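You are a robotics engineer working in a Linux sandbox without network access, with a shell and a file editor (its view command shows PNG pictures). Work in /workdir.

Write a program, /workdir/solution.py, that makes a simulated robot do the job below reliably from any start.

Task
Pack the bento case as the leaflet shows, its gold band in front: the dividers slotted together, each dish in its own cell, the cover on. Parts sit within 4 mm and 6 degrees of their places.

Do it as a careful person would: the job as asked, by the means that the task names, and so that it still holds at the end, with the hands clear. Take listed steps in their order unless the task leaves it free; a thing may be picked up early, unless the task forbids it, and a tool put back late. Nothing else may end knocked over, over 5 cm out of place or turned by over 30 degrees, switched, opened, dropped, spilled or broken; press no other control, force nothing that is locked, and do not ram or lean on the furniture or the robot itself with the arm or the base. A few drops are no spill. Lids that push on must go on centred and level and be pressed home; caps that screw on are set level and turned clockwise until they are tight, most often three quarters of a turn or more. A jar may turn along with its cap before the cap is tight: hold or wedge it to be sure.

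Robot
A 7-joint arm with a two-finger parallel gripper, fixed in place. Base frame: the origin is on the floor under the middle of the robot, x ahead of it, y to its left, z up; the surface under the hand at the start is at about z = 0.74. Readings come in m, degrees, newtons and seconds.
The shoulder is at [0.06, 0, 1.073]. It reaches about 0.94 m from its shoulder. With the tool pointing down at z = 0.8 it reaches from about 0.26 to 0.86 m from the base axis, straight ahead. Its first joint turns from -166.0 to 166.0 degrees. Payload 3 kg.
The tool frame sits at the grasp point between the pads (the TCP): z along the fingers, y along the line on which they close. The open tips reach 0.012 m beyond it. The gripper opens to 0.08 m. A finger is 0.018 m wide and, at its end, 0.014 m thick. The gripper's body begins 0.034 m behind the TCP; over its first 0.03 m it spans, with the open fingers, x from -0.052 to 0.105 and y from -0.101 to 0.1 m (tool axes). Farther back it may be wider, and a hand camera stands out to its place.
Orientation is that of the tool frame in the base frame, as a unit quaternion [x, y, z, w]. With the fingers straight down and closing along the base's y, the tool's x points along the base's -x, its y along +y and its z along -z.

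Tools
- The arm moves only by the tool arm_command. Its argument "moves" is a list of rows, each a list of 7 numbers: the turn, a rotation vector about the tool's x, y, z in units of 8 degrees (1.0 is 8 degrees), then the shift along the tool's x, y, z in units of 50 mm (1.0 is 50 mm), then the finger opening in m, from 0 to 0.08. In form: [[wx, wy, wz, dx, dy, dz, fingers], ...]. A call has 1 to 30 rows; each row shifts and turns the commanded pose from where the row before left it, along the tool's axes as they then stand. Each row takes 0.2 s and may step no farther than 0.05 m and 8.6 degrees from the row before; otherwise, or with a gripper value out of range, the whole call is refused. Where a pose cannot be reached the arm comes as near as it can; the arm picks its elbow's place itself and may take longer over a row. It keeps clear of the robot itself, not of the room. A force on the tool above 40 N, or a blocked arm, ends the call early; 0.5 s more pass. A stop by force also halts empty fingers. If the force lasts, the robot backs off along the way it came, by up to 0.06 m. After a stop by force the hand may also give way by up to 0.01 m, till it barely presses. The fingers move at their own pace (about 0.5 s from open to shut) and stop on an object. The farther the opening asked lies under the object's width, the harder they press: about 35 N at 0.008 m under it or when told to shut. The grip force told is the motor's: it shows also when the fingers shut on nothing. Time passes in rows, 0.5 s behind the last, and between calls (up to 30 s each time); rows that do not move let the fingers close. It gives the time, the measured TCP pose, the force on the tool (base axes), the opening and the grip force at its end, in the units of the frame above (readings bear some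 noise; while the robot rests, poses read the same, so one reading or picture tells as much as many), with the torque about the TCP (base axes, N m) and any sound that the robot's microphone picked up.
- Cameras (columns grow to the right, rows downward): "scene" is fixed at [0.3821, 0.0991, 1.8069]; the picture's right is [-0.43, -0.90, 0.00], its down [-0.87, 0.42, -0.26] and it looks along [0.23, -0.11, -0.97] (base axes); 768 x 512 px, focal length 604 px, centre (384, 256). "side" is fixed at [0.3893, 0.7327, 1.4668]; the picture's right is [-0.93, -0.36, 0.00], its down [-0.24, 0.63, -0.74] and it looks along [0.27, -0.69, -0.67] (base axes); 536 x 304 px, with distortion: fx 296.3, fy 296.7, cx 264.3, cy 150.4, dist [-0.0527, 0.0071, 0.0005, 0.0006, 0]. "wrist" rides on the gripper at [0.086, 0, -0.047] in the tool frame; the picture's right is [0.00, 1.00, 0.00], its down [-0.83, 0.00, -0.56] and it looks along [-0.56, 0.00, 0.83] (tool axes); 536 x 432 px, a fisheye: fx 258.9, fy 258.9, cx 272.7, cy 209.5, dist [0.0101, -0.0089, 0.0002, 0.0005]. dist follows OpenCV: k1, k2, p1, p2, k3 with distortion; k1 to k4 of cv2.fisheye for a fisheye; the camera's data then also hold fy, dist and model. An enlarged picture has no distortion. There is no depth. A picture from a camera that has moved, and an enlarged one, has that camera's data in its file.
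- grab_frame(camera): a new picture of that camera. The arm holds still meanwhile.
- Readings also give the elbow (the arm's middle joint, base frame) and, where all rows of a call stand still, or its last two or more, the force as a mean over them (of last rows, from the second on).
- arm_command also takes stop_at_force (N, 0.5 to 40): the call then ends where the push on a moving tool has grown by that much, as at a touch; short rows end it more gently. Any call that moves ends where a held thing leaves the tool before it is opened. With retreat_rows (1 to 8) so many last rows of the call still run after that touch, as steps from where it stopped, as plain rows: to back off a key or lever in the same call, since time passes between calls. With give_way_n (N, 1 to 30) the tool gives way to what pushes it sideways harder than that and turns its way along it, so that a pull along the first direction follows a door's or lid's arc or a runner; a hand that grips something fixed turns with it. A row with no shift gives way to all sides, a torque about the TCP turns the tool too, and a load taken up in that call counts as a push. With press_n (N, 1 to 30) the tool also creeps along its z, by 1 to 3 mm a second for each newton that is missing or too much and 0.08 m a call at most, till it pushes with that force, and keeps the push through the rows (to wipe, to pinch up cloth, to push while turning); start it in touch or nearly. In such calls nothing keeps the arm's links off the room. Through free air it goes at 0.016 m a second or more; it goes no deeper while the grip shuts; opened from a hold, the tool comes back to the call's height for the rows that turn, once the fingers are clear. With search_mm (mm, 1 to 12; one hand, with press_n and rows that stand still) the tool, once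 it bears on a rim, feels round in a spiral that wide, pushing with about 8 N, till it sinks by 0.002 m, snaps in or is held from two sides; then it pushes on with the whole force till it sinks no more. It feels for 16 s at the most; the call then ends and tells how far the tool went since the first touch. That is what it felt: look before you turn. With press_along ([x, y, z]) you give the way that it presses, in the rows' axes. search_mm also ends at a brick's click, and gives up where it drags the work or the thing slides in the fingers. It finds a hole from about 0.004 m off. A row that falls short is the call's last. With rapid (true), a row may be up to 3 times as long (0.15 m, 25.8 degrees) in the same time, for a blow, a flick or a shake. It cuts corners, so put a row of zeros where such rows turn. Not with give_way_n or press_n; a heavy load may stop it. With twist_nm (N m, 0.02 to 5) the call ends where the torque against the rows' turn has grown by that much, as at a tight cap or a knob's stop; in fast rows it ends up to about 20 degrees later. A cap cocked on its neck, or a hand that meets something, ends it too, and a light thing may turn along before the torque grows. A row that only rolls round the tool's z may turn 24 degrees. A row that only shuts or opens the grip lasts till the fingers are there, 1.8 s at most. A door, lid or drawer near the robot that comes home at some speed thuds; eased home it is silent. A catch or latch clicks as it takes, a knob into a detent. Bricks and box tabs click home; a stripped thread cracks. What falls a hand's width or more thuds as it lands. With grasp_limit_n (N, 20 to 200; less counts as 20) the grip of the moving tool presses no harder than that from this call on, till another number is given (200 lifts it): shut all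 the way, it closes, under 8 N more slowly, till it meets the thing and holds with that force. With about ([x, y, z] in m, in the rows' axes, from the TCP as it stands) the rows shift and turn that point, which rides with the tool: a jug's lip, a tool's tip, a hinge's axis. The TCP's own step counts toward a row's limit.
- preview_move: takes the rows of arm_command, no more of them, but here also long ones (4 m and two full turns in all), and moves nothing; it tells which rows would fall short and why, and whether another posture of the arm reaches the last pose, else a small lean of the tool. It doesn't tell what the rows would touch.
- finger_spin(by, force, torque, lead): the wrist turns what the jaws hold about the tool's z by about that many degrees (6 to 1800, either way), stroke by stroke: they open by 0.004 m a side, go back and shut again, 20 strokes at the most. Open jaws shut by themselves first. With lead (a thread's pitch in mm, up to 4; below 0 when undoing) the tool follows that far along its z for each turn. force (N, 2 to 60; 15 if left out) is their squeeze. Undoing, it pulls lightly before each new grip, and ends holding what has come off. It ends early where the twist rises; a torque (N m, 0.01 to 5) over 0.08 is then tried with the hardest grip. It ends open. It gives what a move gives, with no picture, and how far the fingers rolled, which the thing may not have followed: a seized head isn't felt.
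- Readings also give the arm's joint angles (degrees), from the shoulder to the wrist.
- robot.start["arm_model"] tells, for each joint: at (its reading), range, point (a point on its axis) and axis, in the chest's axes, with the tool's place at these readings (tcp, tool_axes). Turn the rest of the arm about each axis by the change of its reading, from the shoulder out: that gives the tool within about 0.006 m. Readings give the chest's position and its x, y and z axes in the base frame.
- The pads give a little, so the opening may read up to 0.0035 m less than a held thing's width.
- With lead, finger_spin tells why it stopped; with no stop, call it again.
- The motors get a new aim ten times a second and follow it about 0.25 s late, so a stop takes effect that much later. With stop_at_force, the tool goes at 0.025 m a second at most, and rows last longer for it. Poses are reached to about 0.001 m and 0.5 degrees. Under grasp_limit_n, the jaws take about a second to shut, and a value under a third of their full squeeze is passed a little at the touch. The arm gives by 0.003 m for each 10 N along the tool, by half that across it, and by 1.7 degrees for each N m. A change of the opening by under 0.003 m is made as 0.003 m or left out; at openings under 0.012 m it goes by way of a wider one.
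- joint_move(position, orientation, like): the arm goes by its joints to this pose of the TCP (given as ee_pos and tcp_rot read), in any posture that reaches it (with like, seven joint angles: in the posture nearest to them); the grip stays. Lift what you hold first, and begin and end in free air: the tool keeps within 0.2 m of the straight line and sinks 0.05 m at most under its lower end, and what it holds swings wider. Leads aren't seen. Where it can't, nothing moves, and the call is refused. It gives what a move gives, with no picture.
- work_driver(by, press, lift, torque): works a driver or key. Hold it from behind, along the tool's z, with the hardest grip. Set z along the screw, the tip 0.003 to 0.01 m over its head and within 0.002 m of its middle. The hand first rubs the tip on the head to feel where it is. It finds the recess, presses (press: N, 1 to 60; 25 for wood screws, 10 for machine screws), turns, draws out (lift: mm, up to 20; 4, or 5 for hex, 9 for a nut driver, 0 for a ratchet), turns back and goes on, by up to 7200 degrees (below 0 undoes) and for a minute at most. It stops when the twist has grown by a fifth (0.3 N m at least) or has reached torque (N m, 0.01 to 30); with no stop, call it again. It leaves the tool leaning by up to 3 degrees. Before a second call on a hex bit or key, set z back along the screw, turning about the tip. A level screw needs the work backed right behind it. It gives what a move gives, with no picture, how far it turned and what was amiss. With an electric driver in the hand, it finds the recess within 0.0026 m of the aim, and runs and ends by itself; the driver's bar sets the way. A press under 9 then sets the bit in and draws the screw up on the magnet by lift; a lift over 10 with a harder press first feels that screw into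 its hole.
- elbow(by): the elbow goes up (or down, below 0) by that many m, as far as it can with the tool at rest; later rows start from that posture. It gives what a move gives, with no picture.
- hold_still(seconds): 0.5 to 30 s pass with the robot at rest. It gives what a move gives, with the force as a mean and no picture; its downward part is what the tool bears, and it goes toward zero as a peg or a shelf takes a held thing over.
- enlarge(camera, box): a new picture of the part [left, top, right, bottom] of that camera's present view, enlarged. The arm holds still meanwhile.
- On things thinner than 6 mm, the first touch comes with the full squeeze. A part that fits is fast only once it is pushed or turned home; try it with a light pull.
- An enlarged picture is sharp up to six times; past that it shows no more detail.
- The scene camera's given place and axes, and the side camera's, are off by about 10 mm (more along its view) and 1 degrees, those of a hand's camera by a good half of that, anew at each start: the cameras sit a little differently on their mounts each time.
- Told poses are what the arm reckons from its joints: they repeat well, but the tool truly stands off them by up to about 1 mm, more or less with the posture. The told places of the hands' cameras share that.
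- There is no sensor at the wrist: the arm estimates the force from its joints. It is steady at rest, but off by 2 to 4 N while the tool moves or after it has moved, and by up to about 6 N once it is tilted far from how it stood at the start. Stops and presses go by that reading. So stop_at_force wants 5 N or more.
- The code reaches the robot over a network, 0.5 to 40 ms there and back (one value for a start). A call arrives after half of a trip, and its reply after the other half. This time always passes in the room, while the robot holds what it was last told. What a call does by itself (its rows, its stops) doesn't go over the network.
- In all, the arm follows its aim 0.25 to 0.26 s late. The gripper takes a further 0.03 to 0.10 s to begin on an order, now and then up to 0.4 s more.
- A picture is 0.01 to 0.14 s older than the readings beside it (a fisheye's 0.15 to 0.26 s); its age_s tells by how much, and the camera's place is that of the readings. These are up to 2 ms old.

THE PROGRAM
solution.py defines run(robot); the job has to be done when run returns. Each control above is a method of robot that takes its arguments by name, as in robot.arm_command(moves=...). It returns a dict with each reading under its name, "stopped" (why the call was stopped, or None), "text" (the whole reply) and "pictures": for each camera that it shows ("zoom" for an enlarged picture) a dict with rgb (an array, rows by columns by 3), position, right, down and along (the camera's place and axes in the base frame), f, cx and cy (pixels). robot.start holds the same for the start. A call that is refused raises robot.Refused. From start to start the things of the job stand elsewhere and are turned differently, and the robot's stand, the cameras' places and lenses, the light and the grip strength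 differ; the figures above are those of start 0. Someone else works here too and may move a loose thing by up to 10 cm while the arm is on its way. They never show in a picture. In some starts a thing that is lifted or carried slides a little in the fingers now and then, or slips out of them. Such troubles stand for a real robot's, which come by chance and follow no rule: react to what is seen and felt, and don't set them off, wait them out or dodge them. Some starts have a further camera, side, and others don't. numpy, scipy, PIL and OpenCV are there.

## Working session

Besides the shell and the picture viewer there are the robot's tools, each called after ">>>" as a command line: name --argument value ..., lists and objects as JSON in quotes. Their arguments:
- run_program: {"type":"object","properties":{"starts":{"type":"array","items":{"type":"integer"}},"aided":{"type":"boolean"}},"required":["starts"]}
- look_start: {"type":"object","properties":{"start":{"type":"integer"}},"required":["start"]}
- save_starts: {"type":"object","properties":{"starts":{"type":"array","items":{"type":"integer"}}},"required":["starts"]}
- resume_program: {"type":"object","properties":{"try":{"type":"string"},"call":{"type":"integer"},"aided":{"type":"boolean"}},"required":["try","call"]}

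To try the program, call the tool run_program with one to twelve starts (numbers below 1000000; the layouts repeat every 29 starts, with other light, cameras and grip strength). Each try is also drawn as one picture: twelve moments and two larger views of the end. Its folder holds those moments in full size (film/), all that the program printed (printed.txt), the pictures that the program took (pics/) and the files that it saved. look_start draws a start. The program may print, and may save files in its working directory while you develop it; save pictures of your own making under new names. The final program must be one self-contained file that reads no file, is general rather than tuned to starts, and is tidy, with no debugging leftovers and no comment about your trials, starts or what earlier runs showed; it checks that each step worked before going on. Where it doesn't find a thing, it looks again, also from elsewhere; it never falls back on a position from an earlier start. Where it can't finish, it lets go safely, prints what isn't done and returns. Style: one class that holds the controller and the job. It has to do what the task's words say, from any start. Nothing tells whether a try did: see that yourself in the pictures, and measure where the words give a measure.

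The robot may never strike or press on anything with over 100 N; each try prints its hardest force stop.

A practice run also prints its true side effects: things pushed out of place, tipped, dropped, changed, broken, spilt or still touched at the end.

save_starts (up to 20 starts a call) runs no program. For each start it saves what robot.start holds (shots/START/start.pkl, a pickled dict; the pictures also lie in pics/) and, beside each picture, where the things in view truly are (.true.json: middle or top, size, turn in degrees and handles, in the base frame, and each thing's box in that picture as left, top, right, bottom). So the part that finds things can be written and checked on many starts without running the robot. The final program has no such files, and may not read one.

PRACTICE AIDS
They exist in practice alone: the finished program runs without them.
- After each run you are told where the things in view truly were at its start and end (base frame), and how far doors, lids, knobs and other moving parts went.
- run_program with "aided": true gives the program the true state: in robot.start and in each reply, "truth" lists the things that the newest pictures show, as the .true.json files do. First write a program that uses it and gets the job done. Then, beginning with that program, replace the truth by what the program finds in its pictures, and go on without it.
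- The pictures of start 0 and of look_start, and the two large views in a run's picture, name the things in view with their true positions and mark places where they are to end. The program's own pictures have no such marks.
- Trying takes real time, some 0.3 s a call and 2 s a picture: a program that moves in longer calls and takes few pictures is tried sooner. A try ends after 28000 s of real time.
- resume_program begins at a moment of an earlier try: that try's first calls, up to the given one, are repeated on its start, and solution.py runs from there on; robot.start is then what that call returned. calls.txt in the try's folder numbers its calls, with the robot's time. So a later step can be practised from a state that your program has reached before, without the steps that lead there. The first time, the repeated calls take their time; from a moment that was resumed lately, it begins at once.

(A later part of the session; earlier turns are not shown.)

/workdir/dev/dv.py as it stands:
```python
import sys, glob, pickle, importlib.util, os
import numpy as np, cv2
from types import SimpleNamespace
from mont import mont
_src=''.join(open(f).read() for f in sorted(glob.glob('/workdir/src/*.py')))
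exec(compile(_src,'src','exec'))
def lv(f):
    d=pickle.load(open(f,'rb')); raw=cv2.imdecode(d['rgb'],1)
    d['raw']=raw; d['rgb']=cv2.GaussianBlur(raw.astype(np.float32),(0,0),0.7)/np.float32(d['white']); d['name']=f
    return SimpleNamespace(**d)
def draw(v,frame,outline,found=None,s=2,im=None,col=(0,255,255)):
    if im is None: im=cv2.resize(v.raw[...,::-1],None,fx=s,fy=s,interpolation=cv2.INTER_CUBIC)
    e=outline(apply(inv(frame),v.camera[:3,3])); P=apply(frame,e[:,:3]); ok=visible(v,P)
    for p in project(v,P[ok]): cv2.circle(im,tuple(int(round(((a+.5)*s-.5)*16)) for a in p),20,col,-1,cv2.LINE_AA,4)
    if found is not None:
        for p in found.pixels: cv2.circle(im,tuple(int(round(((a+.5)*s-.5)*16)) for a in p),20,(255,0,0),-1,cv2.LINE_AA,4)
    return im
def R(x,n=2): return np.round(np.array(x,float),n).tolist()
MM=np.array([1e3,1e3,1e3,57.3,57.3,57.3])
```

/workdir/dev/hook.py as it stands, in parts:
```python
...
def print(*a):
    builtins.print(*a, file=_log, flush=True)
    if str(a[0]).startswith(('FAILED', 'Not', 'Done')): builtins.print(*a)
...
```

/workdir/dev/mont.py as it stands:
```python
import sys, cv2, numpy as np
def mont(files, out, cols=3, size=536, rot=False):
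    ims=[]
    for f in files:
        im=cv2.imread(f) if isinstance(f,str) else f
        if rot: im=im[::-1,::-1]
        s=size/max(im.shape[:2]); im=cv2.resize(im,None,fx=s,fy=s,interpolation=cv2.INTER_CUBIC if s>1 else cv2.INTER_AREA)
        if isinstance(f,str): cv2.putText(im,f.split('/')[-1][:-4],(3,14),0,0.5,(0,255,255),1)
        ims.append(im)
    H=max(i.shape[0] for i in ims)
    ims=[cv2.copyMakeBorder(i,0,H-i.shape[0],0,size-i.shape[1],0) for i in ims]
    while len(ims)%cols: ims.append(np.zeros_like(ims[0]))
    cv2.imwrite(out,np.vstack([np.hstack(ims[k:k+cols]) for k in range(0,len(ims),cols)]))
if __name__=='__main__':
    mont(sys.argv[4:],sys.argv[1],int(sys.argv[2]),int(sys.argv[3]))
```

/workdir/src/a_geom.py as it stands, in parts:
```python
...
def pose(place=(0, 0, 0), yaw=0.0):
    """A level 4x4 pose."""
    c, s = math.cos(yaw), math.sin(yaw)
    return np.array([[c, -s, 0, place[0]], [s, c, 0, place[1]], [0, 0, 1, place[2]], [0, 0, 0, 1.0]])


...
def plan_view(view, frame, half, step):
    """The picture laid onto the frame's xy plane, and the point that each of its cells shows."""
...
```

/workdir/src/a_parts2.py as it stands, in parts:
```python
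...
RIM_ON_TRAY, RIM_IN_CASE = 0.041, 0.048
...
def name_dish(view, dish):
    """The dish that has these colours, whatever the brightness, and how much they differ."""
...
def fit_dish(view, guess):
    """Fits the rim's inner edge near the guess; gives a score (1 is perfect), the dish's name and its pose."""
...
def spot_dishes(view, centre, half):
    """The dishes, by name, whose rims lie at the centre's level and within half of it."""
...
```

>>> run_program --starts '[165,166,167,168,169,170,171,172,173,174,175,176]' --aided true

```text
start 165: the program ran to its end; ended at 533 s after 377 calls; force stops 0; side effects: none; picture: runs/043_start165/film.png
truly, at the start (base frame, m): bento case middle [0.641, -0.118, 0.756], turned -95.0 degrees; long green divider middle [0.695, 0.304, 0.761], turned -4.0 degrees; short pale divider middle [0.698, 0.358, 0.761], turned -4.0 degrees; long green divider middle [0.693, 0.277, 0.761], turned -4.0 degrees; short pale divider middle [0.696, 0.331, 0.761], turned -4.0 degrees; clear cover middle [0.666, 0.153, 0.79], turned 83.0 degrees; blue omelette dish middle [0.662, -0.465, 0.764], turned -90.0 degrees; yellow black bean dish middle [0.736, -0.309, 0.764], turned -90.0 degrees; green radish dish middle [0.588, -0.387, 0.764], turned -90.0 degrees; teal carrot dish middle [0.736, -0.465, 0.764], turned -90.0 degrees; purple knotweed dish middle [0.588, -0.309, 0.764], turned -90.0 degrees; white pork dish middle [0.736, -0.387, 0.764], turned -90.0 degrees; pink soy bean dish middle [0.588, -0.465, 0.764], turned -90.0 degrees; brown rice dish middle [0.662, -0.309, 0.764], turned -90.0 degrees; orange plum dish middle [0.662, -0.387, 0.764], turned -90.0 degrees; divider board middle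 [0.688, 0.209, 0.749], turned -94.0 degrees
truly, at the end (base frame, m): bento case middle [0.643, -0.119, 0.756], turned -95.0 degrees; long green divider middle [0.616, -0.115, 0.76], turned 85.0 degrees; short pale divider middle [0.641, -0.149, 0.76], turned -5.0 degrees; long green divider middle [0.672, -0.12, 0.76], turned 85.0 degrees; short pale divider middle [0.647, -0.088, 0.76], turned -5.0 degrees; clear cover middle [0.643, -0.118, 0.789], turned 85.0 degrees; blue omelette dish middle [0.706, -0.063, 0.77], turned -94.0 degrees; yellow black bean dish middle [0.7, -0.123, 0.77], turned -95.0 degrees; green radish dish middle [0.695, -0.185, 0.77], turned -94.0 degrees; teal carrot dish middle [0.648, -0.057, 0.77], turned -94.0 degrees; purple knotweed dish middle [0.644, -0.118, 0.77], turned -94.0 degrees; white pork dish middle [0.638, -0.179, 0.77], turned -96.0 degrees; pink soy bean dish middle [0.593, -0.054, 0.77], turned -95.0 degrees; brown rice dish middle [0.588, -0.114, 0.77], turned -95.0 degrees; orange plum dish middle [0.582, -0.174, 0.77], turned -95.0 degrees; bento leaflet middle [0.938, -0.072, 0.873], turned -88.0 degrees
Done: the bento case is packed.

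start 166: the program ran to its end; ended at 481 s after 344 calls; force stops 0; side effects: none; picture: runs/043_start166/film.png
truly, at the start (base frame, m): bento case middle [0.594, -0.114, 0.756], turned -95.0 degrees; long green divider middle [0.652, 0.297, 0.761], turned -7.0 degrees; short pale divider middle [0.658, 0.35, 0.761], turned -7.0 degrees; long green divider middle [0.649, 0.27, 0.761], turned -7.0 degrees; short pale divider middle [0.655, 0.324, 0.761], turned -7.0 degrees; clear cover middle [0.634, 0.137, 0.79], turned -97.0 degrees; blue omelette dish middle [0.617, -0.464, 0.764], turned -88.0 degrees; yellow black bean dish middle [0.686, -0.305, 0.764], turned -88.0 degrees; green radish dish middle [0.541, -0.388, 0.764], turned -88.0 degrees; teal carrot dish middle [0.691, -0.461, 0.764], turned -88.0 degrees; purple knotweed dish middle [0.538, -0.31, 0.764], turned -88.0 degrees; white pork dish middle [0.689, -0.383, 0.764], turned -88.0 degrees; pink soy bean dish middle [0.543, -0.466, 0.764], turned -88.0 degrees; brown rice dish middle [0.612, -0.308, 0.764], turned -88.0 degrees; orange plum dish middle [0.615, -0.386, 0.764], turned -88.0 degrees; square steel tray middle [0.615, -0.386, 0.75], turned -88.0 degrees
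truly, at the end (base frame, m): bento case middle [0.596, -0.116, 0.756], turned -96.0 degrees; long green divider middle [0.567, -0.113, 0.76], turned 84.0 degrees; short pale divider middle [0.593, -0.146, 0.76], turned -6.0 degrees; long green divider middle [0.624, -0.118, 0.76], turned 84.0 degrees; short pale divider middle [0.599, -0.085, 0.76], turned -6.0 degrees; clear cover middle [0.597, -0.115, 0.789], turned -95.0 degrees; blue omelette dish middle [0.659, -0.061, 0.77], turned -96.0 degrees; yellow black bean dish middle [0.652, -0.122, 0.77], turned -96.0 degrees; green radish dish middle [0.646, -0.181, 0.77], turned -94.0 degrees; teal carrot dish middle [0.602, -0.055, 0.77], turned -96.0 degrees; purple knotweed dish middle [0.596, -0.116, 0.77], turned -96.0 degrees; white pork dish middle [0.59, -0.176, 0.77], turned -96.0 degrees; pink soy bean dish middle [0.546, -0.05, 0.77], turned -96.0 degrees; brown rice dish middle [0.541, -0.111, 0.77], turned -95.0 degrees; orange plum dish middle [0.535, -0.171, 0.77], turned -96.0 degrees; bento leaflet middle [0.891, -0.107, 0.873], turned -88.0 degrees
Done: the bento case is packed.

start 167: the program ran to its end; ended at 485 s after 344 calls; force stops 0; side effects: none; picture: runs/043_start167/film.png
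truly, at the start (base frame, m): bento case middle [0.633, -0.008, 0.756], turned -83.0 degrees; long green divider middle [0.651, 0.405, 0.761], turned -2.0 degrees; short pale divider middle [0.653, 0.459, 0.761], turned -2.0 degrees; long green divider middle [0.65, 0.378, 0.761], turned -2.0 degrees; short pale divider middle [0.652, 0.432, 0.761], turned -2.0 degrees; clear cover middle [0.645, 0.244, 0.79], turned -92.0 degrees; blue omelette dish middle [0.627, -0.365, 0.764], turned -91.0 degrees; yellow black bean dish middle [0.704, -0.21, 0.764], turned -91.0 degrees; green radish dish middle [0.554, -0.285, 0.764], turned -91.0 degrees; teal carrot dish middle [0.701, -0.366, 0.764], turned -91.0 degrees; purple knotweed dish middle [0.556, -0.207, 0.764], turned -91.0 degrees; white pork dish middle [0.702, -0.288, 0.764], turned -91.0 degrees; pink soy bean dish middle [0.553, -0.363, 0.764], turned -91.0 degrees; brown rice dish middle [0.63, -0.209, 0.764], turned -91.0 degrees; orange plum dish middle [0.628, -0.287, 0.764], turned -91.0 degrees
truly, at the end (base frame, m): bento case middle [0.633, -0.007, 0.756], turned -83.0 degrees; long green divider middle [0.605, -0.011, 0.76], turned 96.0 degrees; short pale divider middle [0.63, 0.024, 0.76], turned 7.0 degrees; long green divider middle [0.661, -0.004, 0.76], turned 96.0 degrees; short pale divider middle [0.637, -0.037, 0.76], turned 7.0 degrees; clear cover middle [0.634, -0.007, 0.789], turned -83.0 degrees; blue omelette dish middle [0.682, 0.06, 0.77], turned -83.0 degrees; yellow black bean dish middle [0.69, -0.001, 0.77], turned -84.0 degrees; green radish dish middle [0.697, -0.062, 0.77], turned -83.0 degrees; teal carrot dish middle [0.626, 0.054, 0.77], turned -83.0 degrees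; purple knotweed dish middle [0.633, -0.007, 0.77], turned -83.0 degrees; white pork dish middle [0.641, -0.068, 0.77], turned -84.0 degrees; pink soy bean dish middle [0.571, 0.047, 0.77], turned -84.0 degrees; brown rice dish middle [0.578, -0.013, 0.77], turned -83.0 degrees; orange plum dish middle [0.585, -0.075, 0.77], turned -83.0 degrees; bento leaflet middle [0.887, 0.015, 0.873], turned -89.0 degrees
Done: the bento case is packed.

start 168: the program ran to its end; ended at 543 s after 383 calls; force stops 0; side effects: none; picture: runs/043_start168/film.png
truly, at the start (base frame, m): bento case middle [0.496, 0.472, 0.756], turned -43.0 degrees; long green divider middle [0.22, 0.786, 0.761], turned 38.0 degrees; short pale divider middle [0.187, 0.828, 0.761], turned 38.0 degrees; long green divider middle [0.237, 0.765, 0.761], turned 38.0 degrees; short pale divider middle [0.203, 0.807, 0.761], turned 38.0 degrees; clear cover middle [0.312, 0.651, 0.79], turned -150.0 degrees; blue omelette dish middle [0.762, 0.234, 0.764], turned -43.0 degrees; yellow black bean dish middle [0.697, 0.394, 0.764], turned -43.0 degrees; green radish dish middle [0.654, 0.233, 0.764], turned -43.0 degrees; teal carrot dish middle [0.812, 0.288, 0.764], turned -43.0 degrees; purple knotweed dish middle [0.597, 0.286, 0.764], turned -43.0 degrees; white pork dish middle [0.755, 0.341, 0.764], turned -43.0 degrees; pink soy bean dish middle [0.711, 0.18, 0.764], turned -43.0 degrees; brown rice dish middle [0.647, 0.34, 0.764], turned -43.0 degrees; orange plum dish middle [0.704, 0.287, 0.764], turned -43.0 degrees; divider board middle [0.279, 0.71, 0.749], turned -52.0 degrees
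truly, at the end (base frame, m): bento case middle [0.499, 0.473, 0.756], turned -43.0 degrees; long green divider middle [0.48, 0.453, 0.76], turned 137.0 degrees; short pale divider middle [0.522, 0.453, 0.76], turned 47.0 degrees; long green divider middle [0.519, 0.494, 0.76], turned 137.0 degrees; short pale divider middle [0.477, 0.495, 0.76], turned 47.0 degrees; clear cover middle [0.498, 0.474, 0.789], turned 137.0 degrees; blue omelette dish middle [0.494, 0.557, 0.77], turned -43.0 degrees; yellow black bean dish middle [0.538, 0.515, 0.77], turned -43.0 degrees; green radish dish middle [0.583, 0.473, 0.77], turned -42.0 degrees; teal carrot dish middle [0.455, 0.516, 0.77], turned -43.0 degrees; purple knotweed dish middle [0.5, 0.473, 0.77], turned -42.0 degrees; white pork dish middle [0.544, 0.432, 0.77], turned -43.0 degrees; pink soy bean dish middle [0.416, 0.475, 0.77], turned -43.0 degrees; brown rice dish middle [0.461, 0.433, 0.77], turned -43.0 degrees; orange plum dish middle [0.506, 0.391, 0.77], turned -44.0 degrees; bento leaflet middle [0.725, 0.665, 0.873], turned -39.0 degrees
Done: the bento case is packed.

start 169: the program ran to its end; ended at 492 s after 344 calls; force stops 0; side effects: none; picture: runs/043_start169/film.png
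truly, at the start (base frame, m): bento case middle [0.666, -0.069, 0.756], turned -89.0 degrees; long green divider middle [0.689, 0.35, 0.761], turned 1.0 degrees; short pale divider middle [0.688, 0.404, 0.761], turned 1.0 degrees; long green divider middle [0.689, 0.323, 0.761], turned 1.0 degrees; short pale divider middle [0.689, 0.377, 0.761], turned 1.0 degrees; clear cover middle [0.691, 0.189, 0.79], turned -89.0 degrees; blue omelette dish middle [0.675, -0.408, 0.764], turned -90.0 degrees; yellow black bean dish middle [0.749, -0.252, 0.764], turned -90.0 degrees; green radish dish middle [0.601, -0.33, 0.764], turned -90.0 degrees; teal carrot dish middle [0.749, -0.408, 0.764], turned -90.0 degrees; purple knotweed dish middle [0.601, -0.252, 0.764], turned -90.0 degrees; white pork dish middle [0.749, -0.33, 0.764], turned -90.0 degrees; pink soy bean dish middle [0.601, -0.408, 0.764], turned -90.0 degrees; brown rice dish middle [0.675, -0.252, 0.764], turned -90.0 degrees; orange plum dish middle [0.675, -0.33, 0.764], turned -90.0 degrees
truly, at the end (base frame, m): bento case middle [0.666, -0.069, 0.756], turned -89.0 degrees; long green divider middle [0.638, -0.07, 0.76], turned 91.0 degrees; short pale divider middle [0.667, -0.099, 0.76], turned 1.0 degrees; long green divider middle [0.694, -0.069, 0.76], turned 91.0 degrees; short pale divider middle [0.666, -0.038, 0.76], turned 1.0 degrees; clear cover middle [0.667, -0.068, 0.789], turned -89.0 degrees; blue omelette dish middle [0.721, -0.007, 0.77], turned -90.0 degrees; yellow black bean dish middle [0.723, -0.069, 0.77], turned -89.0 degrees; green radish dish middle [0.724, -0.13, 0.77], turned -88.0 degrees; teal carrot dish middle [0.665, -0.009, 0.77], turned -90.0 degrees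; purple knotweed dish middle [0.666, -0.069, 0.77], turned -89.0 degrees; white pork dish middle [0.667, -0.13, 0.77], turned -90.0 degrees; pink soy bean dish middle [0.61, -0.01, 0.77], turned -89.0 degrees; brown rice dish middle [0.609, -0.07, 0.77], turned -89.0 degrees; orange plum dish middle [0.612, -0.131, 0.77], turned -89.0 degrees; bento leaflet middle [0.941, -0.062, 0.873], turned -90.0 degrees
Done: the bento case is packed.

start 170: the program ran to its end; ended at 514 s after 358 calls; force stops 0; side effects: none; picture: runs/043_start170/film.png
truly, at the start (base frame, m): bento case middle [0.561, 0.401, 0.756], turned -39.0 degrees; long green divider middle [0.302, 0.717, 0.761], turned 45.0 degrees; short pale divider middle [0.264, 0.755, 0.761], turned 45.0 degrees; long green divider middle [0.321, 0.697, 0.761], turned 45.0 degrees; short pale divider middle [0.283, 0.736, 0.761], turned 45.0 degrees; clear cover middle [0.416, 0.603, 0.79], turned -45.0 degrees; blue omelette dish middle [0.83, 0.18, 0.764], turned -45.0 degrees; yellow black bean dish middle [0.773, 0.343, 0.764], turned -45.0 degrees; green radish dish middle [0.722, 0.183, 0.764], turned -45.0 degrees; teal carrot dish middle [0.882, 0.232, 0.764], turned -45.0 degrees; purple knotweed dish middle [0.667, 0.239, 0.764], turned -45.0 degrees; white pork dish middle [0.828, 0.287, 0.764], turned -45.0 degrees; pink soy bean dish middle [0.777, 0.128, 0.764], turned -45.0 degrees; brown rice dish middle [0.72, 0.291, 0.764], turned -45.0 degrees; orange plum dish middle [0.781, 0.216, 0.764], turned 132.0 degrees
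truly, at the end (base frame, m): bento case middle [0.565, 0.402, 0.756], turned -39.0 degrees; long green divider middle [0.546, 0.38, 0.76], turned 141.0 degrees; short pale divider middle [0.588, 0.383, 0.76], turned 51.0 degrees; long green divider middle [0.582, 0.424, 0.76], turned 141.0 degrees; short pale divider middle [0.54, 0.421, 0.76], turned 51.0 degrees; clear cover middle [0.564, 0.403, 0.789], turned -39.0 degrees; blue omelette dish middle [0.553, 0.485, 0.77], turned -40.0 degrees; yellow black bean dish middle [0.6, 0.446, 0.77], turned -39.0 degrees; green radish dish middle [0.649, 0.407, 0.77], turned -39.0 degrees; teal carrot dish middle [0.518, 0.44, 0.77], turned -39.0 degrees; purple knotweed dish middle [0.565, 0.402, 0.77], turned -40.0 degrees; white pork dish middle [0.612, 0.363, 0.77], turned -40.0 degrees; pink soy bean dish middle [0.482, 0.397, 0.77], turned -40.0 degrees; brown rice dish middle [0.529, 0.359, 0.77], turned -39.0 degrees; orange plum dish middle [0.576, 0.32, 0.77], turned -40.0 degrees; bento leaflet middle [0.756, 0.597, 0.873], turned -46.0 degrees
Done: the bento case is packed.

start 171: the program ran to its end; ended at 645 s after 441 calls; force stops 1, the hardest at 40 N; side effects: none; picture: runs/043_start171/film.png
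truly, at the start (base frame, m): bento case middle [0.652, -0.045, 0.756], turned -90.0 degrees; long green divider middle [0.683, 0.352, 0.761], turned -1.0 degrees; short pale divider middle [0.684, 0.406, 0.761], turned -1.0 degrees; long green divider middle [0.683, 0.325, 0.761], turned -1.0 degrees; short pale divider middle [0.684, 0.379, 0.761], turned -1.0 degrees; clear cover middle [0.68, 0.191, 0.79], turned -91.0 degrees; blue omelette dish middle [0.675, -0.408, 0.764], turned -90.0 degrees; yellow black bean dish middle [0.749, -0.252, 0.764], turned -90.0 degrees; green radish dish middle [0.601, -0.33, 0.764], turned -90.0 degrees; teal carrot dish middle [0.749, -0.408, 0.764], turned -90.0 degrees; purple knotweed dish middle [0.601, -0.252, 0.764], turned -90.0 degrees; white pork dish middle [0.749, -0.33, 0.764], turned -90.0 degrees; pink soy bean dish middle [0.601, -0.408, 0.764], turned -90.0 degrees; brown rice dish middle [0.675, -0.252, 0.764], turned -90.0 degrees; orange plum dish middle [0.675, -0.33, 0.764], turned -90.0 degrees
truly, at the end (base frame, m): bento case middle [0.654, -0.048, 0.756], turned -90.0 degrees; long green divider middle [0.682, -0.047, 0.76], turned 90.0 degrees; short pale divider middle [0.654, -0.078, 0.76], turned 0.0 degrees; long green divider middle [0.626, -0.047, 0.76], turned 90.0 degrees; short pale divider middle [0.654, -0.016, 0.76], turned 0.0 degrees; clear cover middle [0.654, -0.047, 0.789], turned -90.0 degrees; blue omelette dish middle [0.711, 0.013, 0.77], turned -89.0 degrees; yellow black bean dish middle [0.71, -0.048, 0.77], turned -91.0 degrees; green radish dish middle [0.71, -0.109, 0.77], turned -90.0 degrees; teal carrot dish middle [0.654, 0.012, 0.77], turned -90.0 degrees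; purple knotweed dish middle [0.654, -0.047, 0.77], turned -90.0 degrees; white pork dish middle [0.653, -0.107, 0.77], turned -92.0 degrees; pink soy bean dish middle [0.599, 0.013, 0.77], turned -89.0 degrees; brown rice dish middle [0.598, -0.048, 0.77], turned -90.0 degrees; orange plum dish middle [0.599, -0.109, 0.77], turned -90.0 degrees; bento leaflet middle [0.944, -0.046, 0.873], turned -87.0 degrees
Done: the bento case is packed.

start 172: the program ran to its end; ended at 503 s after 357 calls; force stops 0; side effects: none; picture: runs/043_start172/film.png
truly, at the start (base frame, m): bento case middle [0.537, 0.46, 0.756], turned -45.0 degrees; long green divider middle [0.228, 0.729, 0.761], turned 54.0 degrees; short pale divider middle [0.184, 0.76, 0.761], turned 54.0 degrees; long green divider middle [0.25, 0.713, 0.761], turned 54.0 degrees; short pale divider middle [0.206, 0.744, 0.761], turned 54.0 degrees; clear cover middle [0.359, 0.635, 0.79], turned -36.0 degrees; blue omelette dish middle [0.795, 0.22, 0.764], turned -44.0 degrees; yellow black bean dish middle [0.734, 0.381, 0.764], turned -44.0 degrees; green radish dish middle [0.688, 0.22, 0.764], turned -44.0 degrees; teal carrot dish middle [0.846, 0.273, 0.764], turned -44.0 degrees; purple knotweed dish middle [0.631, 0.274, 0.764], turned -44.0 degrees; white pork dish middle [0.79, 0.327, 0.764], turned -44.0 degrees; pink soy bean dish middle [0.744, 0.166, 0.764], turned -44.0 degrees; brown rice dish middle [0.683, 0.328, 0.764], turned -44.0 degrees; orange plum dish middle [0.739, 0.274, 0.764], turned -44.0 degrees; divider board middle [0.306, 0.673, 0.749], turned -36.0 degrees
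truly, at the end (base frame, m): bento case middle [0.544, 0.459, 0.756], turned -45.0 degrees; long green divider middle [0.524, 0.439, 0.76], turned 135.0 degrees; short pale divider middle [0.565, 0.438, 0.76], turned 45.0 degrees; long green divider middle [0.564, 0.479, 0.76], turned 135.0 degrees; short pale divider middle [0.522, 0.482, 0.76], turned 45.0 degrees; clear cover middle [0.544, 0.46, 0.789], turned -45.0 degrees; blue omelette dish middle [0.541, 0.543, 0.77], turned -46.0 degrees; yellow black bean dish middle [0.585, 0.499, 0.77], turned -46.0 degrees; green radish dish middle [0.627, 0.456, 0.77], turned -45.0 degrees; teal carrot dish middle [0.502, 0.503, 0.77], turned -44.0 degrees; purple knotweed dish middle [0.543, 0.459, 0.77], turned -45.0 degrees; white pork dish middle [0.587, 0.416, 0.77], turned -46.0 degrees; pink soy bean dish middle [0.462, 0.463, 0.77], turned -46.0 degrees; brown rice dish middle [0.504, 0.421, 0.77], turned -44.0 degrees; orange plum dish middle [0.547, 0.376, 0.77], turned -45.0 degrees; bento leaflet middle [0.766, 0.621, 0.873], turned -38.0 degrees
Done: the bento case is packed.

start 173: the program ran to its end; ended at 514 s after 359 calls; force stops 0; side effects: none; picture: runs/043_start173/film.png
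truly, at the start (base frame, m): bento case middle [0.613, -0.016, 0.756], turned -90.0 degrees; long green divider middle [0.585, 0.394, 0.761], turned 4.0 degrees; short pale divider middle [0.581, 0.448, 0.761], turned 4.0 degrees; long green divider middle [0.587, 0.367, 0.761], turned 4.0 degrees; short pale divider middle [0.583, 0.421, 0.761], turned 4.0 degrees; clear cover middle [0.596, 0.233, 0.79], turned -86.0 degrees; blue omelette dish middle [0.605, -0.368, 0.764], turned -97.0 degrees; yellow black bean dish middle [0.698, -0.223, 0.764], turned -97.0 degrees; green radish dish middle [0.541, -0.281, 0.764], turned -97.0 degrees; teal carrot dish middle [0.678, -0.377, 0.764], turned -97.0 degrees; purple knotweed dish middle [0.551, -0.204, 0.764], turned -97.0 degrees; white pork dish middle [0.688, -0.3, 0.764], turned -97.0 degrees; pink soy bean dish middle [0.531, -0.358, 0.764], turned -97.0 degrees; brown rice dish middle [0.625, -0.213, 0.764], turned -97.0 degrees; orange plum dish middle [0.615, -0.291, 0.764], turned -97.0 degrees; square steel tray middle [0.615, -0.291, 0.75], turned -97.0 degrees
truly, at the end (base frame, m): bento case middle [0.614, -0.019, 0.756], turned -90.0 degrees; long green divider middle [0.586, -0.019, 0.76], turned 90.0 degrees; short pale divider middle [0.615, -0.049, 0.76], turned 0.0 degrees; long green divider middle [0.643, -0.019, 0.76], turned 90.0 degrees; short pale divider middle [0.615, 0.012, 0.76], turned 0.0 degrees; clear cover middle [0.615, -0.02, 0.789], turned -90.0 degrees; blue omelette dish middle [0.67, 0.042, 0.77], turned -90.0 degrees; yellow black bean dish middle [0.67, -0.018, 0.77], turned -91.0 degrees; green radish dish middle [0.671, -0.081, 0.77], turned -89.0 degrees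; teal carrot dish middle [0.614, 0.042, 0.77], turned -88.0 degrees; purple knotweed dish middle [0.613, -0.02, 0.77], turned -89.0 degrees; white pork dish middle [0.615, -0.081, 0.77], turned -89.0 degrees; pink soy bean dish middle [0.557, 0.042, 0.77], turned -88.0 degrees; brown rice dish middle [0.558, -0.02, 0.77], turned -90.0 degrees; orange plum dish middle [0.559, -0.08, 0.77], turned -89.0 degrees; bento leaflet middle [0.894, -0.015, 0.873], turned -90.0 degrees
Done: the bento case is packed.

start 174: the program ran to its end; ended at 493 s after 344 calls; force stops 0; side effects: none; picture: runs/043_start174/film.png
truly, at the start (base frame, m): bento case middle [0.633, -0.018, 0.756], turned -95.0 degrees; long green divider middle [0.698, 0.395, 0.761], turned -2.0 degrees; short pale divider middle [0.699, 0.449, 0.761], turned -2.0 degrees; long green divider middle [0.697, 0.368, 0.761], turned -2.0 degrees; short pale divider middle [0.699, 0.422, 0.761], turned -2.0 degrees; clear cover middle [0.68, 0.227, 0.79], turned 174.0 degrees; blue omelette dish middle [0.659, -0.363, 0.764], turned -91.0 degrees; yellow black bean dish middle [0.735, -0.208, 0.764], turned -91.0 degrees; green radish dish middle [0.586, -0.283, 0.764], turned -91.0 degrees; teal carrot dish middle [0.733, -0.364, 0.764], turned -91.0 degrees; purple knotweed dish middle [0.587, -0.205, 0.764], turned -91.0 degrees; white pork dish middle [0.734, -0.286, 0.764], turned -91.0 degrees; pink soy bean dish middle [0.585, -0.361, 0.764], turned -91.0 degrees; brown rice dish middle [0.661, -0.207, 0.764], turned -91.0 degrees; orange plum dish middle [0.66, -0.285, 0.764], turned -91.0 degrees; square steel tray middle [0.66, -0.285, 0.75], turned -91.0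 degrees
truly, at the end (base frame, m): bento case middle [0.636, -0.02, 0.756], turned -95.0 degrees; long green divider middle [0.608, -0.017, 0.76], turned 85.0 degrees; short pale divider middle [0.633, -0.051, 0.76], turned -5.0 degrees; long green divider middle [0.664, -0.022, 0.76], turned 85.0 degrees; short pale divider middle [0.638, 0.011, 0.76], turned -5.0 degrees; clear cover middle [0.635, -0.019, 0.789], turned 85.0 degrees; blue omelette dish middle [0.697, 0.036, 0.77], turned -95.0 degrees; yellow black bean dish middle [0.693, -0.025, 0.77], turned -95.0 degrees; green radish dish middle [0.687, -0.085, 0.77], turned -94.0 degrees; teal carrot dish middle [0.641, 0.04, 0.77], turned -95.0 degrees; purple knotweed dish middle [0.636, -0.02, 0.77], turned -95.0 degrees; white pork dish middle [0.63, -0.08, 0.77], turned -95.0 degrees; pink soy bean dish middle [0.586, 0.045, 0.77], turned -95.0 degrees; brown rice dish middle [0.581, -0.016, 0.77], turned -95.0 degrees; orange plum dish middle [0.575, -0.077, 0.77], turned -95.0 degrees; bento leaflet middle [0.932, 0.008, 0.873], turned -90.0 degrees
Done: the bento case is packed.

start 175: the program ran to its end; ended at 491 s after 345 calls; force stops 0; side effects: none; picture: runs/043_start175/film.png
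truly, at the start (base frame, m): bento case middle [0.537, 0.46, 0.756], turned -45.0 degrees; long green divider middle [0.252, 0.745, 0.761], turned 51.0 degrees; short pale divider middle [0.21, 0.779, 0.761], turned 51.0 degrees; long green divider middle [0.273, 0.728, 0.761], turned 51.0 degrees; short pale divider middle [0.231, 0.762, 0.761], turned 51.0 degrees; clear cover middle [0.377, 0.644, 0.79], turned -39.0 degrees; blue omelette dish middle [0.79, 0.207, 0.764], turned -54.0 degrees; yellow black bean dish middle [0.759, 0.377, 0.764], turned -54.0 degrees; green radish dish middle [0.684, 0.227, 0.764], turned -54.0 degrees; teal carrot dish middle [0.85, 0.25, 0.764], turned -54.0 degrees; purple knotweed dish middle [0.638, 0.291, 0.764], turned -54.0 degrees; white pork dish middle [0.804, 0.314, 0.764], turned -54.0 degrees; pink soy bean dish middle [0.73, 0.164, 0.764], turned -54.0 degrees; brown rice dish middle [0.699, 0.334, 0.764], turned -54.0 degrees; orange plum dish middle [0.744, 0.27, 0.764], turned -54.0 degrees
truly, at the end (base frame, m): bento case middle [0.541, 0.462, 0.756], turned -45.0 degrees; long green divider middle [0.561, 0.482, 0.76], turned 135.0 degrees; short pale divider middle [0.563, 0.441, 0.76], turned 45.0 degrees; long green divider middle [0.521, 0.442, 0.76], turned 135.0 degrees; short pale divider middle [0.519, 0.485, 0.76], turned 45.0 degrees; clear cover middle [0.541, 0.462, 0.789], turned -45.0 degrees; blue omelette dish middle [0.538, 0.545, 0.77], turned -46.0 degrees; yellow black bean dish middle [0.581, 0.502, 0.77], turned -46.0 degrees; green radish dish middle [0.625, 0.459, 0.77], turned -45.0 degrees; teal carrot dish middle [0.499, 0.506, 0.77], turned -45.0 degrees; purple knotweed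 dish middle [0.541, 0.462, 0.77], turned -45.0 degrees; white pork dish middle [0.585, 0.419, 0.77], turned -46.0 degrees; pink soy bean dish middle [0.458, 0.466, 0.77], turned -46.0 degrees; brown rice dish middle [0.501, 0.422, 0.77], turned -45.0 degrees; orange plum dish middle [0.545, 0.38, 0.77], turned -44.0 degrees; bento leaflet middle [0.752, 0.647, 0.873], turned -46.0 degrees
Done: the bento case is packed.

start 176: the program ran to its end; ended at 606 s after 418 calls; force stops 0; side effects: none; picture: runs/043_start176/film.png
truly, at the start (base frame, m): bento case middle [0.647, -0.071, 0.756], turned -87.0 degrees; long green divider middle [0.707, 0.343, 0.761], turned -1.0 degrees; short pale divider middle [0.708, 0.397, 0.761], turned -1.0 degrees; long green divider middle [0.707, 0.316, 0.761], turned -1.0 degrees; short pale divider middle [0.708, 0.37, 0.761], turned -1.0 degrees; clear cover middle [0.705, 0.182, 0.79], turned -91.0 degrees; blue omelette dish middle [0.659, -0.421, 0.764], turned -86.0 degrees; yellow black bean dish middle [0.723, -0.261, 0.764], turned -86.0 degrees; green radish dish middle [0.58, -0.348, 0.764], turned -86.0 degrees; teal carrot dish middle [0.733, -0.416, 0.764], turned -86.0 degrees; purple knotweed dish middle [0.575, -0.27, 0.764], turned -86.0 degrees; white pork dish middle [0.728, -0.339, 0.764], turned -86.0 degrees; pink soy bean dish middle [0.585, -0.426, 0.764], turned -86.0 degrees; brown rice dish middle [0.649, -0.265, 0.764], turned -86.0 degrees; orange plum dish middle [0.661, -0.327, 0.764], turned -171.0 degrees; square steel tray middle [0.654, -0.343, 0.75], turned -86.0 degrees
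truly, at the end (base frame, m): bento case middle [0.65, -0.074, 0.756], turned -87.0 degrees; long green divider middle [0.622, -0.075, 0.76], turned 93.0 degrees; short pale divider middle [0.649, -0.043, 0.76], turned 3.0 degrees; long green divider middle [0.678, -0.073, 0.76], turned 93.0 degrees; short pale divider middle [0.652, -0.104, 0.76], turned 3.0 degrees; clear cover middle [0.649, -0.074, 0.789], turned -87.0 degrees; blue omelette dish middle [0.705, -0.01, 0.77], turned -87.0 degrees; yellow black bean dish middle [0.707, -0.071, 0.77], turned -176.0 degrees; green radish dish middle [0.71, -0.132, 0.77], turned -87.0 degrees; teal carrot dish middle [0.648, -0.013, 0.77], turned -87.0 degrees; purple knotweed dish middle [0.651, -0.073, 0.77], turned -87.0 degrees; white pork dish middle [0.654, -0.135, 0.77], turned -87.0 degrees; pink soy bean dish middle [0.592, -0.015, 0.77], turned -87.0 degrees; brown rice dish middle [0.596, -0.078, 0.77], turned -87.0 degrees; orange plum dish middle [0.598, -0.138, 0.77], turned -88.0 degrees; bento leaflet middle [0.946, -0.064, 0.873], turned -90.0 degrees
Done: the bento case is packed.
```

```bash
cd /workdir && python dev/sm.py 043 | grep -vE "^  (proud|packed)" | cut -c1-170; grep -n -B14 -A25 "backed\|stopped in row.*40\|force on the tool above\|blocked" runs/043_start171/log.txt | cut -c1-190 | head -80
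```

```text
== 043_start165 ['Done: the bento case is packed.'] t 531
     [424] MISSED 0.0 20.2
     [485] SLIPPED [0.6495, 0.1469, 0.8896]
  true dishes 9 max 2.2 yaw [] div z [4.0, 4.0, 4.0, 4.0] cover [[-1.0, -0.0, 33.0, -180.0, 0.0]]
  aside [1.0, -0.1, -0.1, -0.5, 0.2, -0.0, 0.1, 0.9, 0.6]
== 043_start166 ['Done: the bento case is packed.'] t 479
  true dishes 9 max 1.4 yaw [] div z [4.0, 4.0, 4.0, 4.0] cover [[-1.0, 1.0, 33.0, 1.0, 0.0]]
  aside [-1.1, -0.6, -0.2, 0.1, 0.7, -0.5, -0.1, 0.8, -0.5]
== 043_start167 ['Done: the bento case is packed.'] t 483
  true dishes 9 max 2.2 yaw [] div z [4.0, 4.0, 4.0, 4.0] cover [[0.0, 1.0, 33.0, 0.0, 0.0]]
  aside [-0.2, -0.4, 0.3, 0.4, -0.3, -0.4, 0.2, 0.2, 0.1]
== 043_start168 ['Done: the bento case is packed.'] t 541
  true dishes 9 max 2.0 yaw [] div z [4.0, 4.0, 4.0, 4.0] cover [[-1.0, 0.0, 33.0, -180.0, 0.0]]
  aside [-1.0, -0.0, 0.4, -0.2, 0.7, -0.7, -0.0, 0.2, -0.1]
== 043_start169 ['Done: the bento case is packed.'] t 489
  true dishes 9 max 1.4 yaw [] div z [4.0, 4.0, 4.0, 4.0] cover [[-1.0, 1.0, 33.0, 0.0, 0.0]]
  aside [-0.3, -0.1, -0.5, -0.5, 0.4, 0.3, -0.4, 0.5, -0.2]
== 043_start170 ['Done: the bento case is packed.'] t 511
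  true dishes 9 max 1.4 yaw [] div z [4.0, 4.0, 4.0, 4.0] cover [[-1.0, 0.0, 33.0, 0.0, 0.0]]
  aside [0.1, -0.1, -0.1, -0.0, 0.1, 0.5, -0.2, -0.3, -0.2, -0.4]
== 043_start171 ['Done: the bento case is packed.'] t 642
     [256] FALLEN purple knotweed 0.5948 [0.6542, -0.0459, 0.7796] 4.37
     [274] stroke -4.0 0.3647 0.0 11.79
     [327] FALLEN purple knotweed 0.6061 [0.654, -0.0469, 0.7789] 4.1
     [348] stroke -4.0 0.0992 0.0 16.57
  true dishes 9 max 2.2 yaw [] div z [4.0, 4.0, 4.0, 4.0] cover [[-1.0, 0.0, 33.0, 0.0, 0.0]]
  aside [0.2, 0.1, -0.4, 0.5, 0.2, 0.2, -0.5, 1.1, -0.6]
== 043_start172 ['Done: the bento case is packed.'] t 500
  true dishes 9 max 1.4 yaw [] div z [4.0, 4.0, 4.0, 4.0] cover [[-1.0, 1.0, 33.0, 0.0, 0.0]]
  aside [-0.6, 0.0, 1.0, 0.0, -0.1, -0.3, -0.0, -0.2, -0.3, 0.3]
== 043_start173 ['Done: the bento case is packed.'] t 512
     [72] level 0.8723
  true dishes 9 max 1.4 yaw [] div z [4.0, 4.0, 4.0, 4.0] cover [[1.0, 1.0, 33.0, 0.0, 0.0]]
  aside [-1.4, -0.3, -0.0, -0.4, 0.6, -0.5, 0.4, 0.0, 0.1]
== 043_start174 ['Done: the bento case is packed.'] t 490
  true dishes 9 max 1.4 yaw [] div z [4.0, 4.0, 4.0, 4.0] cover [[-1.0, -1.0, 33.0, -180.0, 0.0]]
  aside [0.1, 0.7, -0.0, -0.0, 0.1, -0.3, 0.6, 0.9, -0.5]
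== 043_start175 ['Done: the bento case is packed.'] t 489
  true dishes 9 max 1.4 yaw [] div z [4.0, 4.0, 4.0, 4.0] cover [[-0.0, 0.0, 33.0, 0.0, 0.0]]
  aside [0.0, 0.2, 0.7, -0.3, 0.6, -0.5, -0.2, 0.1, -0.4]
== 043_start176 ['Done: the bento case is packed.'] t 604
     [357] SLIPPED [0.7093, -0.0971, 0.8894]
     [386] FALLEN yellow black bean 0.5716 [0.5635, -0.346, 0.7631] 90.43
     [405] stroke 0.0 0.4302 90.0 -0.2101
     [417] stroke -45.0 23.0 0.0 1.51
     [534] AMISS ['green radish']
  true dishes 9 max 2.2 yaw [-89.0] div z [4.0, 4.0, 4.0, 4.0] cover [[-0.0, -1.0, 33.0, 0.0, 0.0]]
  aside [0.4, 0.5, -0.0, 0.9, -0.5, -0.2, -0.1, 0.2, 0.2, 0.2]
54-[274] stroke -4.0 0.3647 0.0 11.79
55-[280] SYNC [-7.0, -4.0, 0.4, 154.3, -0.1, 33.6, 0.2]
56-[283] sight purple knotweed [-1.02, -1.97, 3.47]
57-[283] grip purple knotweed 1.0 -32.85 -0.0 0.0
58-[288] grasp 45.8 27.2
59-[288] took [0.1213, -0.1369, 0.275, 0.0446, 0.1056, -0.1244]
60-[294] sight case 0.7539 [-0.4878, 0.2773, -0.495, 0.2353]
61-[297] set down 2.48 0.0458 [0.561, 0.2229, 0.9751, 0.0415, 0.1069, -0.1595]
62-[304] SYNC [-5.5, 22.1, 1.1, 117.5, -0.4, 40.5, 38.8]
63-[306] sight case 0.875 [0.2152, -0.3127, -0.4709, -0.178]
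64-[310] fallen spots [0.6715]
65-[327] FALLEN purple knotweed 0.6061 [0.654, -0.0469, 0.7789] 4.1
66-[336] fallen grip 0.0188 -0.0 0.1665
67-[338] grasp 45.8 27.4
68:   ~ 342.9 [0.4525, -0.0452, 0.7868] [-0.4, -1.2, 0.0] 0.0455 26.1 ['stopped in row 14: the force on the tool passed its limit at 40 N (the']
69-   ~ 346.7 [0.4541, -0.0459, 0.7866] [-2.3, -0.7, 2.2] 0.0455 25.7 ['stopped in row 3: the force on the tool changed by as much as was aske']
70-   ~ 347.8 [0.454, -0.0459, 0.7866] [-1.7, -0.7, 1.1] 0.0455 26.6 ['stopped in row 3: the force on the tool changed by as much as was aske']
71-[348] stroke -4.0 0.0992 0.0 16.57
72-[353] SYNC [-6.2, -3.9, -0.5, 154.2, 0.1, 33.7, 0.0]
73-[357] sight purple knotweed [-0.97, -4.42, 2.53]
74-[357] grip purple knotweed 1.0 -33.76 -0.0 0.0
75-[362] grasp 45.8 27.2
76-[362] took [0.2867, 0.0026, 0.275, -0.1059, 0.0438, -0.2681]
77-[367] sight case 0.7422 [-0.0597, 0.1735, -0.5026, 0.3418]
78-[370] set down 2.38 0.0458 [-0.0936, 0.0605, 0.8751, -0.0, 0.0, 0.2349]
79-[377] SYNC [-4.0, 22.0, -0.5, 117.6, 0.4, 40.4, 37.8]
80-[378] sight case 0.8789 [-0.1468, -0.2739, -0.4811, -0.0827]
81-[378] sight purple knotweed [-0.5321, -0.3452, 0.1027]
82-[378] aside 0.1577
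83-[378] PACKED purple knotweed [-0.3852, -0.0713, 0.1075]
84-[382] sight green radish [0.1164, -0.5562, 0.0]
85-[382] grip green radish 1.0 -11.56 -0.0 0.0
86-[388] grasp 45.8 27.4
87-[388] took [-0.3146, -0.0801, 0.0751, -0.0, 0.0, -0.056]
88-[394] sight case 0.8984 [1.09, 1.15, -0.56, 0.97]
89-[397] set down 1.48 0.0458 [0.0675, -0.0073, -0.0249, -0.0, 0.0, -0.178]
90-[402] SYNC [-7.2, 31.3, -2.5, 102.1, 1.8, 46.6, 32.4]
91-[404] sight case 0.9172 [-0.1652, -0.1614, -0.5118, -0.4384]
92-[404] sight green radish [-0.3875, -0.2891, -0.0251]
93-[404] aside 0.0894
```

```bash
cd /workdir/dev && ls ../runs/043_start171/ | grep purple | tr '\n' ' '; sed -n 38,53p ../runs/043_start171/log.txt | cut -c1-150; cat > t23.py <<'EOF'
from dv import *
ims=[]
for f in sorted(glob.glob('/workdir/runs/043_start171/v*purple*.pkl')):
    v=lv(f); T=[t for t in v.truth if t['name']=='purple knotweed dish']
    if not T or v.width<0.05: continue
    t=T[0]; c=np.array(t['centre']); top=v.table+(RIM_IN_CASE if c[2]>.767 else RIM_ON_TRAY if c[2]>.763 else .040)
    g=pose(np.r_[c[:2],top]); q,nm,dish=fit_dish(v,g)
    print(f[-18:],R(v.clock,0),c,'q',R(q),nm,R(name_dish(v,dish)[1]),R((dish-g)[:2,3]*1e3),list(spot_dishes(v,g[:3,3],0.02)))
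    ims.append(np.nan_to_num(plan_view(v,g,0.035,0.00025)[0])[::-1])
ims=ims[:14]+[ims[0]*0]*(14-len(ims[:14]))
cv2.imwrite('/workdir/tmp/a.png',np.clip(np.vstack([np.hstack(ims[:7]),np.hstack(ims[7:])])*1.5,0,255)[...,::-1].astype(np.uint8))
EOF
python t23.py; grep -B3 -A12 "AMISS \['" ../runs/043_start176/log.txt | cut -c1-150
```

```text
v034_purple.pkl v035_purple.pkl v036_purple.pkl v037_purple.pkl v038_purple.pkl v039_purple.pkl v040_purple.pkl v041_purple.pkl v042_purple.pkl v043_purple.pkl v044_purple.pkl v045_purple.pkl v046_purple.pkl v047_purple.pkl v048_purple.pkl v049_purple.pkl v050_purple.pkl v051_purple.pkl v052_purple.pkl [204] SEATED 0.8587 [-1.43, -0.79]
[208] dishes 9.0 -90.25
[212] sight purple knotweed [-0.4231, -0.8002, 0.1516]
[212] grip purple knotweed 1.0 -17.86 -0.0 0.0
[217] grasp 45.8 26.5
[217] took [-0.4029, -0.174, -0.125, -0.1068, 0.0416, 0.261]
[223] sight case 0.7422 [0.7811, 0.1942, -0.4783, -0.1778]
[226] set down 1.08 0.0458 [-0.1325, -0.1873, -0.4249, -0.1068, 0.0415, 0.2191]
[232] SYNC [-3.8, 22.1, -0.6, 117.5, 0.3, 40.6, 37.9]
[233] sight case 0.8867 [0.293, -0.2862, -0.4471, -0.6753]
[238] fallen spots [0.6933]
[256] FALLEN purple knotweed 0.5948 [0.6542, -0.0459, 0.7796] 4.37
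[265] fallen grip 0.3337 -0.0 0.1786
[268] grasp 45.8 26.7
   ~ 273.4 [0.4524, -0.0457, 0.782] [-1.5, -0.1, 0.2] 0.0458 26.9 ['stopped in row 3: the force on the tool changed by as much as was aske']
   ~ 274.4 [0.4533, -0.0459, 0.7819] [-0.4, -0.4, 0.5] 0.0458 26.9 ['stopped in row 3: the force on the tool changed by as much as was aske']
71/v034_purple.pkl 212.0 [ 0.601 -0.252  0.764] q 0.49 purple knotweed 0.07 [-0.49, 1.51] ['purple knotweed']
71/v036_purple.pkl 233.0 [ 0.654 -0.048  0.77 ] q 0.46 purple knotweed 0.1 [-1.21, 1.72] ['purple knotweed']
71/v037_purple.pkl 238.0 [ 0.654 -0.048  0.77 ] q 0.25 purple knotweed 0.16 [-1.11, 2.14] []
71/v038_purple.pkl 243.0 [ 0.654 -0.048  0.77 ] q 0.7 purple knotweed 0.06 [-0.97, 2.3] ['purple knotweed']
71/v039_purple.pkl 247.0 [ 0.654 -0.048  0.77 ] q 0.61 purple knotweed 0.07 [-1.31, 2.18] ['purple knotweed']
71/v040_purple.pkl 251.0 [ 0.654 -0.048  0.77 ] q 0.71 purple knotweed 0.05 [-1.01, 1.96] ['purple knotweed']
71/v041_purple.pkl 256.0 [ 0.654 -0.048  0.77 ] q 0.79 purple knotweed 0.06 [-1.16, 2.26] ['purple knotweed']
71/v042_purple.pkl 283.0 [ 0.453 -0.046  0.762] q 0.43 purple knotweed 0.05 [-1.11, 0.56] ['purple knotweed']
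71/v044_purple.pkl 306.0 [ 0.654 -0.048  0.77 ] q 0.46 purple knotweed 0.1 [-1.02, 1.17] ['purple knotweed']
71/v045_purple.pkl 310.0 [ 0.654 -0.048  0.77 ] q 0.22 purple knotweed 0.16 [-0.48, 1.41] []
71/v046_purple.pkl 315.0 [ 0.654 -0.048  0.77 ] q 0.65 purple knotweed 0.07 [-0.8, 1.65] ['purple knotweed']
71/v047_purple.pkl 318.0 [ 0.654 -0.048  0.77 ] q 0.58 purple knotweed 0.08 [-1.18, 1.62] ['purple knotweed']
71/v048_purple.pkl 323.0 [ 0.654 -0.048  0.77 ] q 0.69 purple knotweed 0.06 [-0.92, 1.29] ['purple knotweed']
71/v049_purple.pkl 327.0 [ 0.654 -0.048  0.77 ] q 0.75 purple knotweed 0.07 [-0.94, 1.42] ['purple knotweed']
71/v050_purple.pkl 357.0 [ 0.451 -0.046  0.762] q 0.47 purple knotweed 0.05 [-1.16, 0.73] ['purple knotweed']
71/v052_purple.pkl 378.0 [ 0.654 -0.047  0.77 ] q 0.49 purple knotweed 0.09 [-1.48, 1.31] ['purple knotweed']
[530] aside 0.2157
[530] PACKED teal carrot [-0.1396, 0.035, -0.3819]
[534] sight case 1.0 [0.4778, 0.2475, -0.1151, -0.2331]
[534] AMISS ['green radish']
[538] sight case 0.9806 [0.24, 1.29, -0.08, -1.15]
[538] sight green radish [0.3516, 0.9139, -0.0659]
[538] grip green radish 1.0 -29.1 -0.0 0.0
[544] grasp 45.7 38.0
[544] took [0.1194, -0.2023, 0.4245, -0.2118, 0.0876, 0.0864]
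[548] sight case 0.982 [-0.2337, 0.175, 0.0242, 0.807]
[551] set down 1.92 0.0457 [0.0011, 0.2295, 0.4244, -0.2556, -0.0183, 0.0401]
[557] SYNC [-9.7, 32.1, -2.0, 100.7, 1.6, 47.2, 27.7]
[558] sight case 1.0 [-0.0671, 0.0797, -0.0247, 0.2245]
[558] sight green radish [-0.2358, 0.064, 0.0129]
[558] aside 0.2168
[558] PACKED green radish [-0.1561, -0.0293, -0.0]
```

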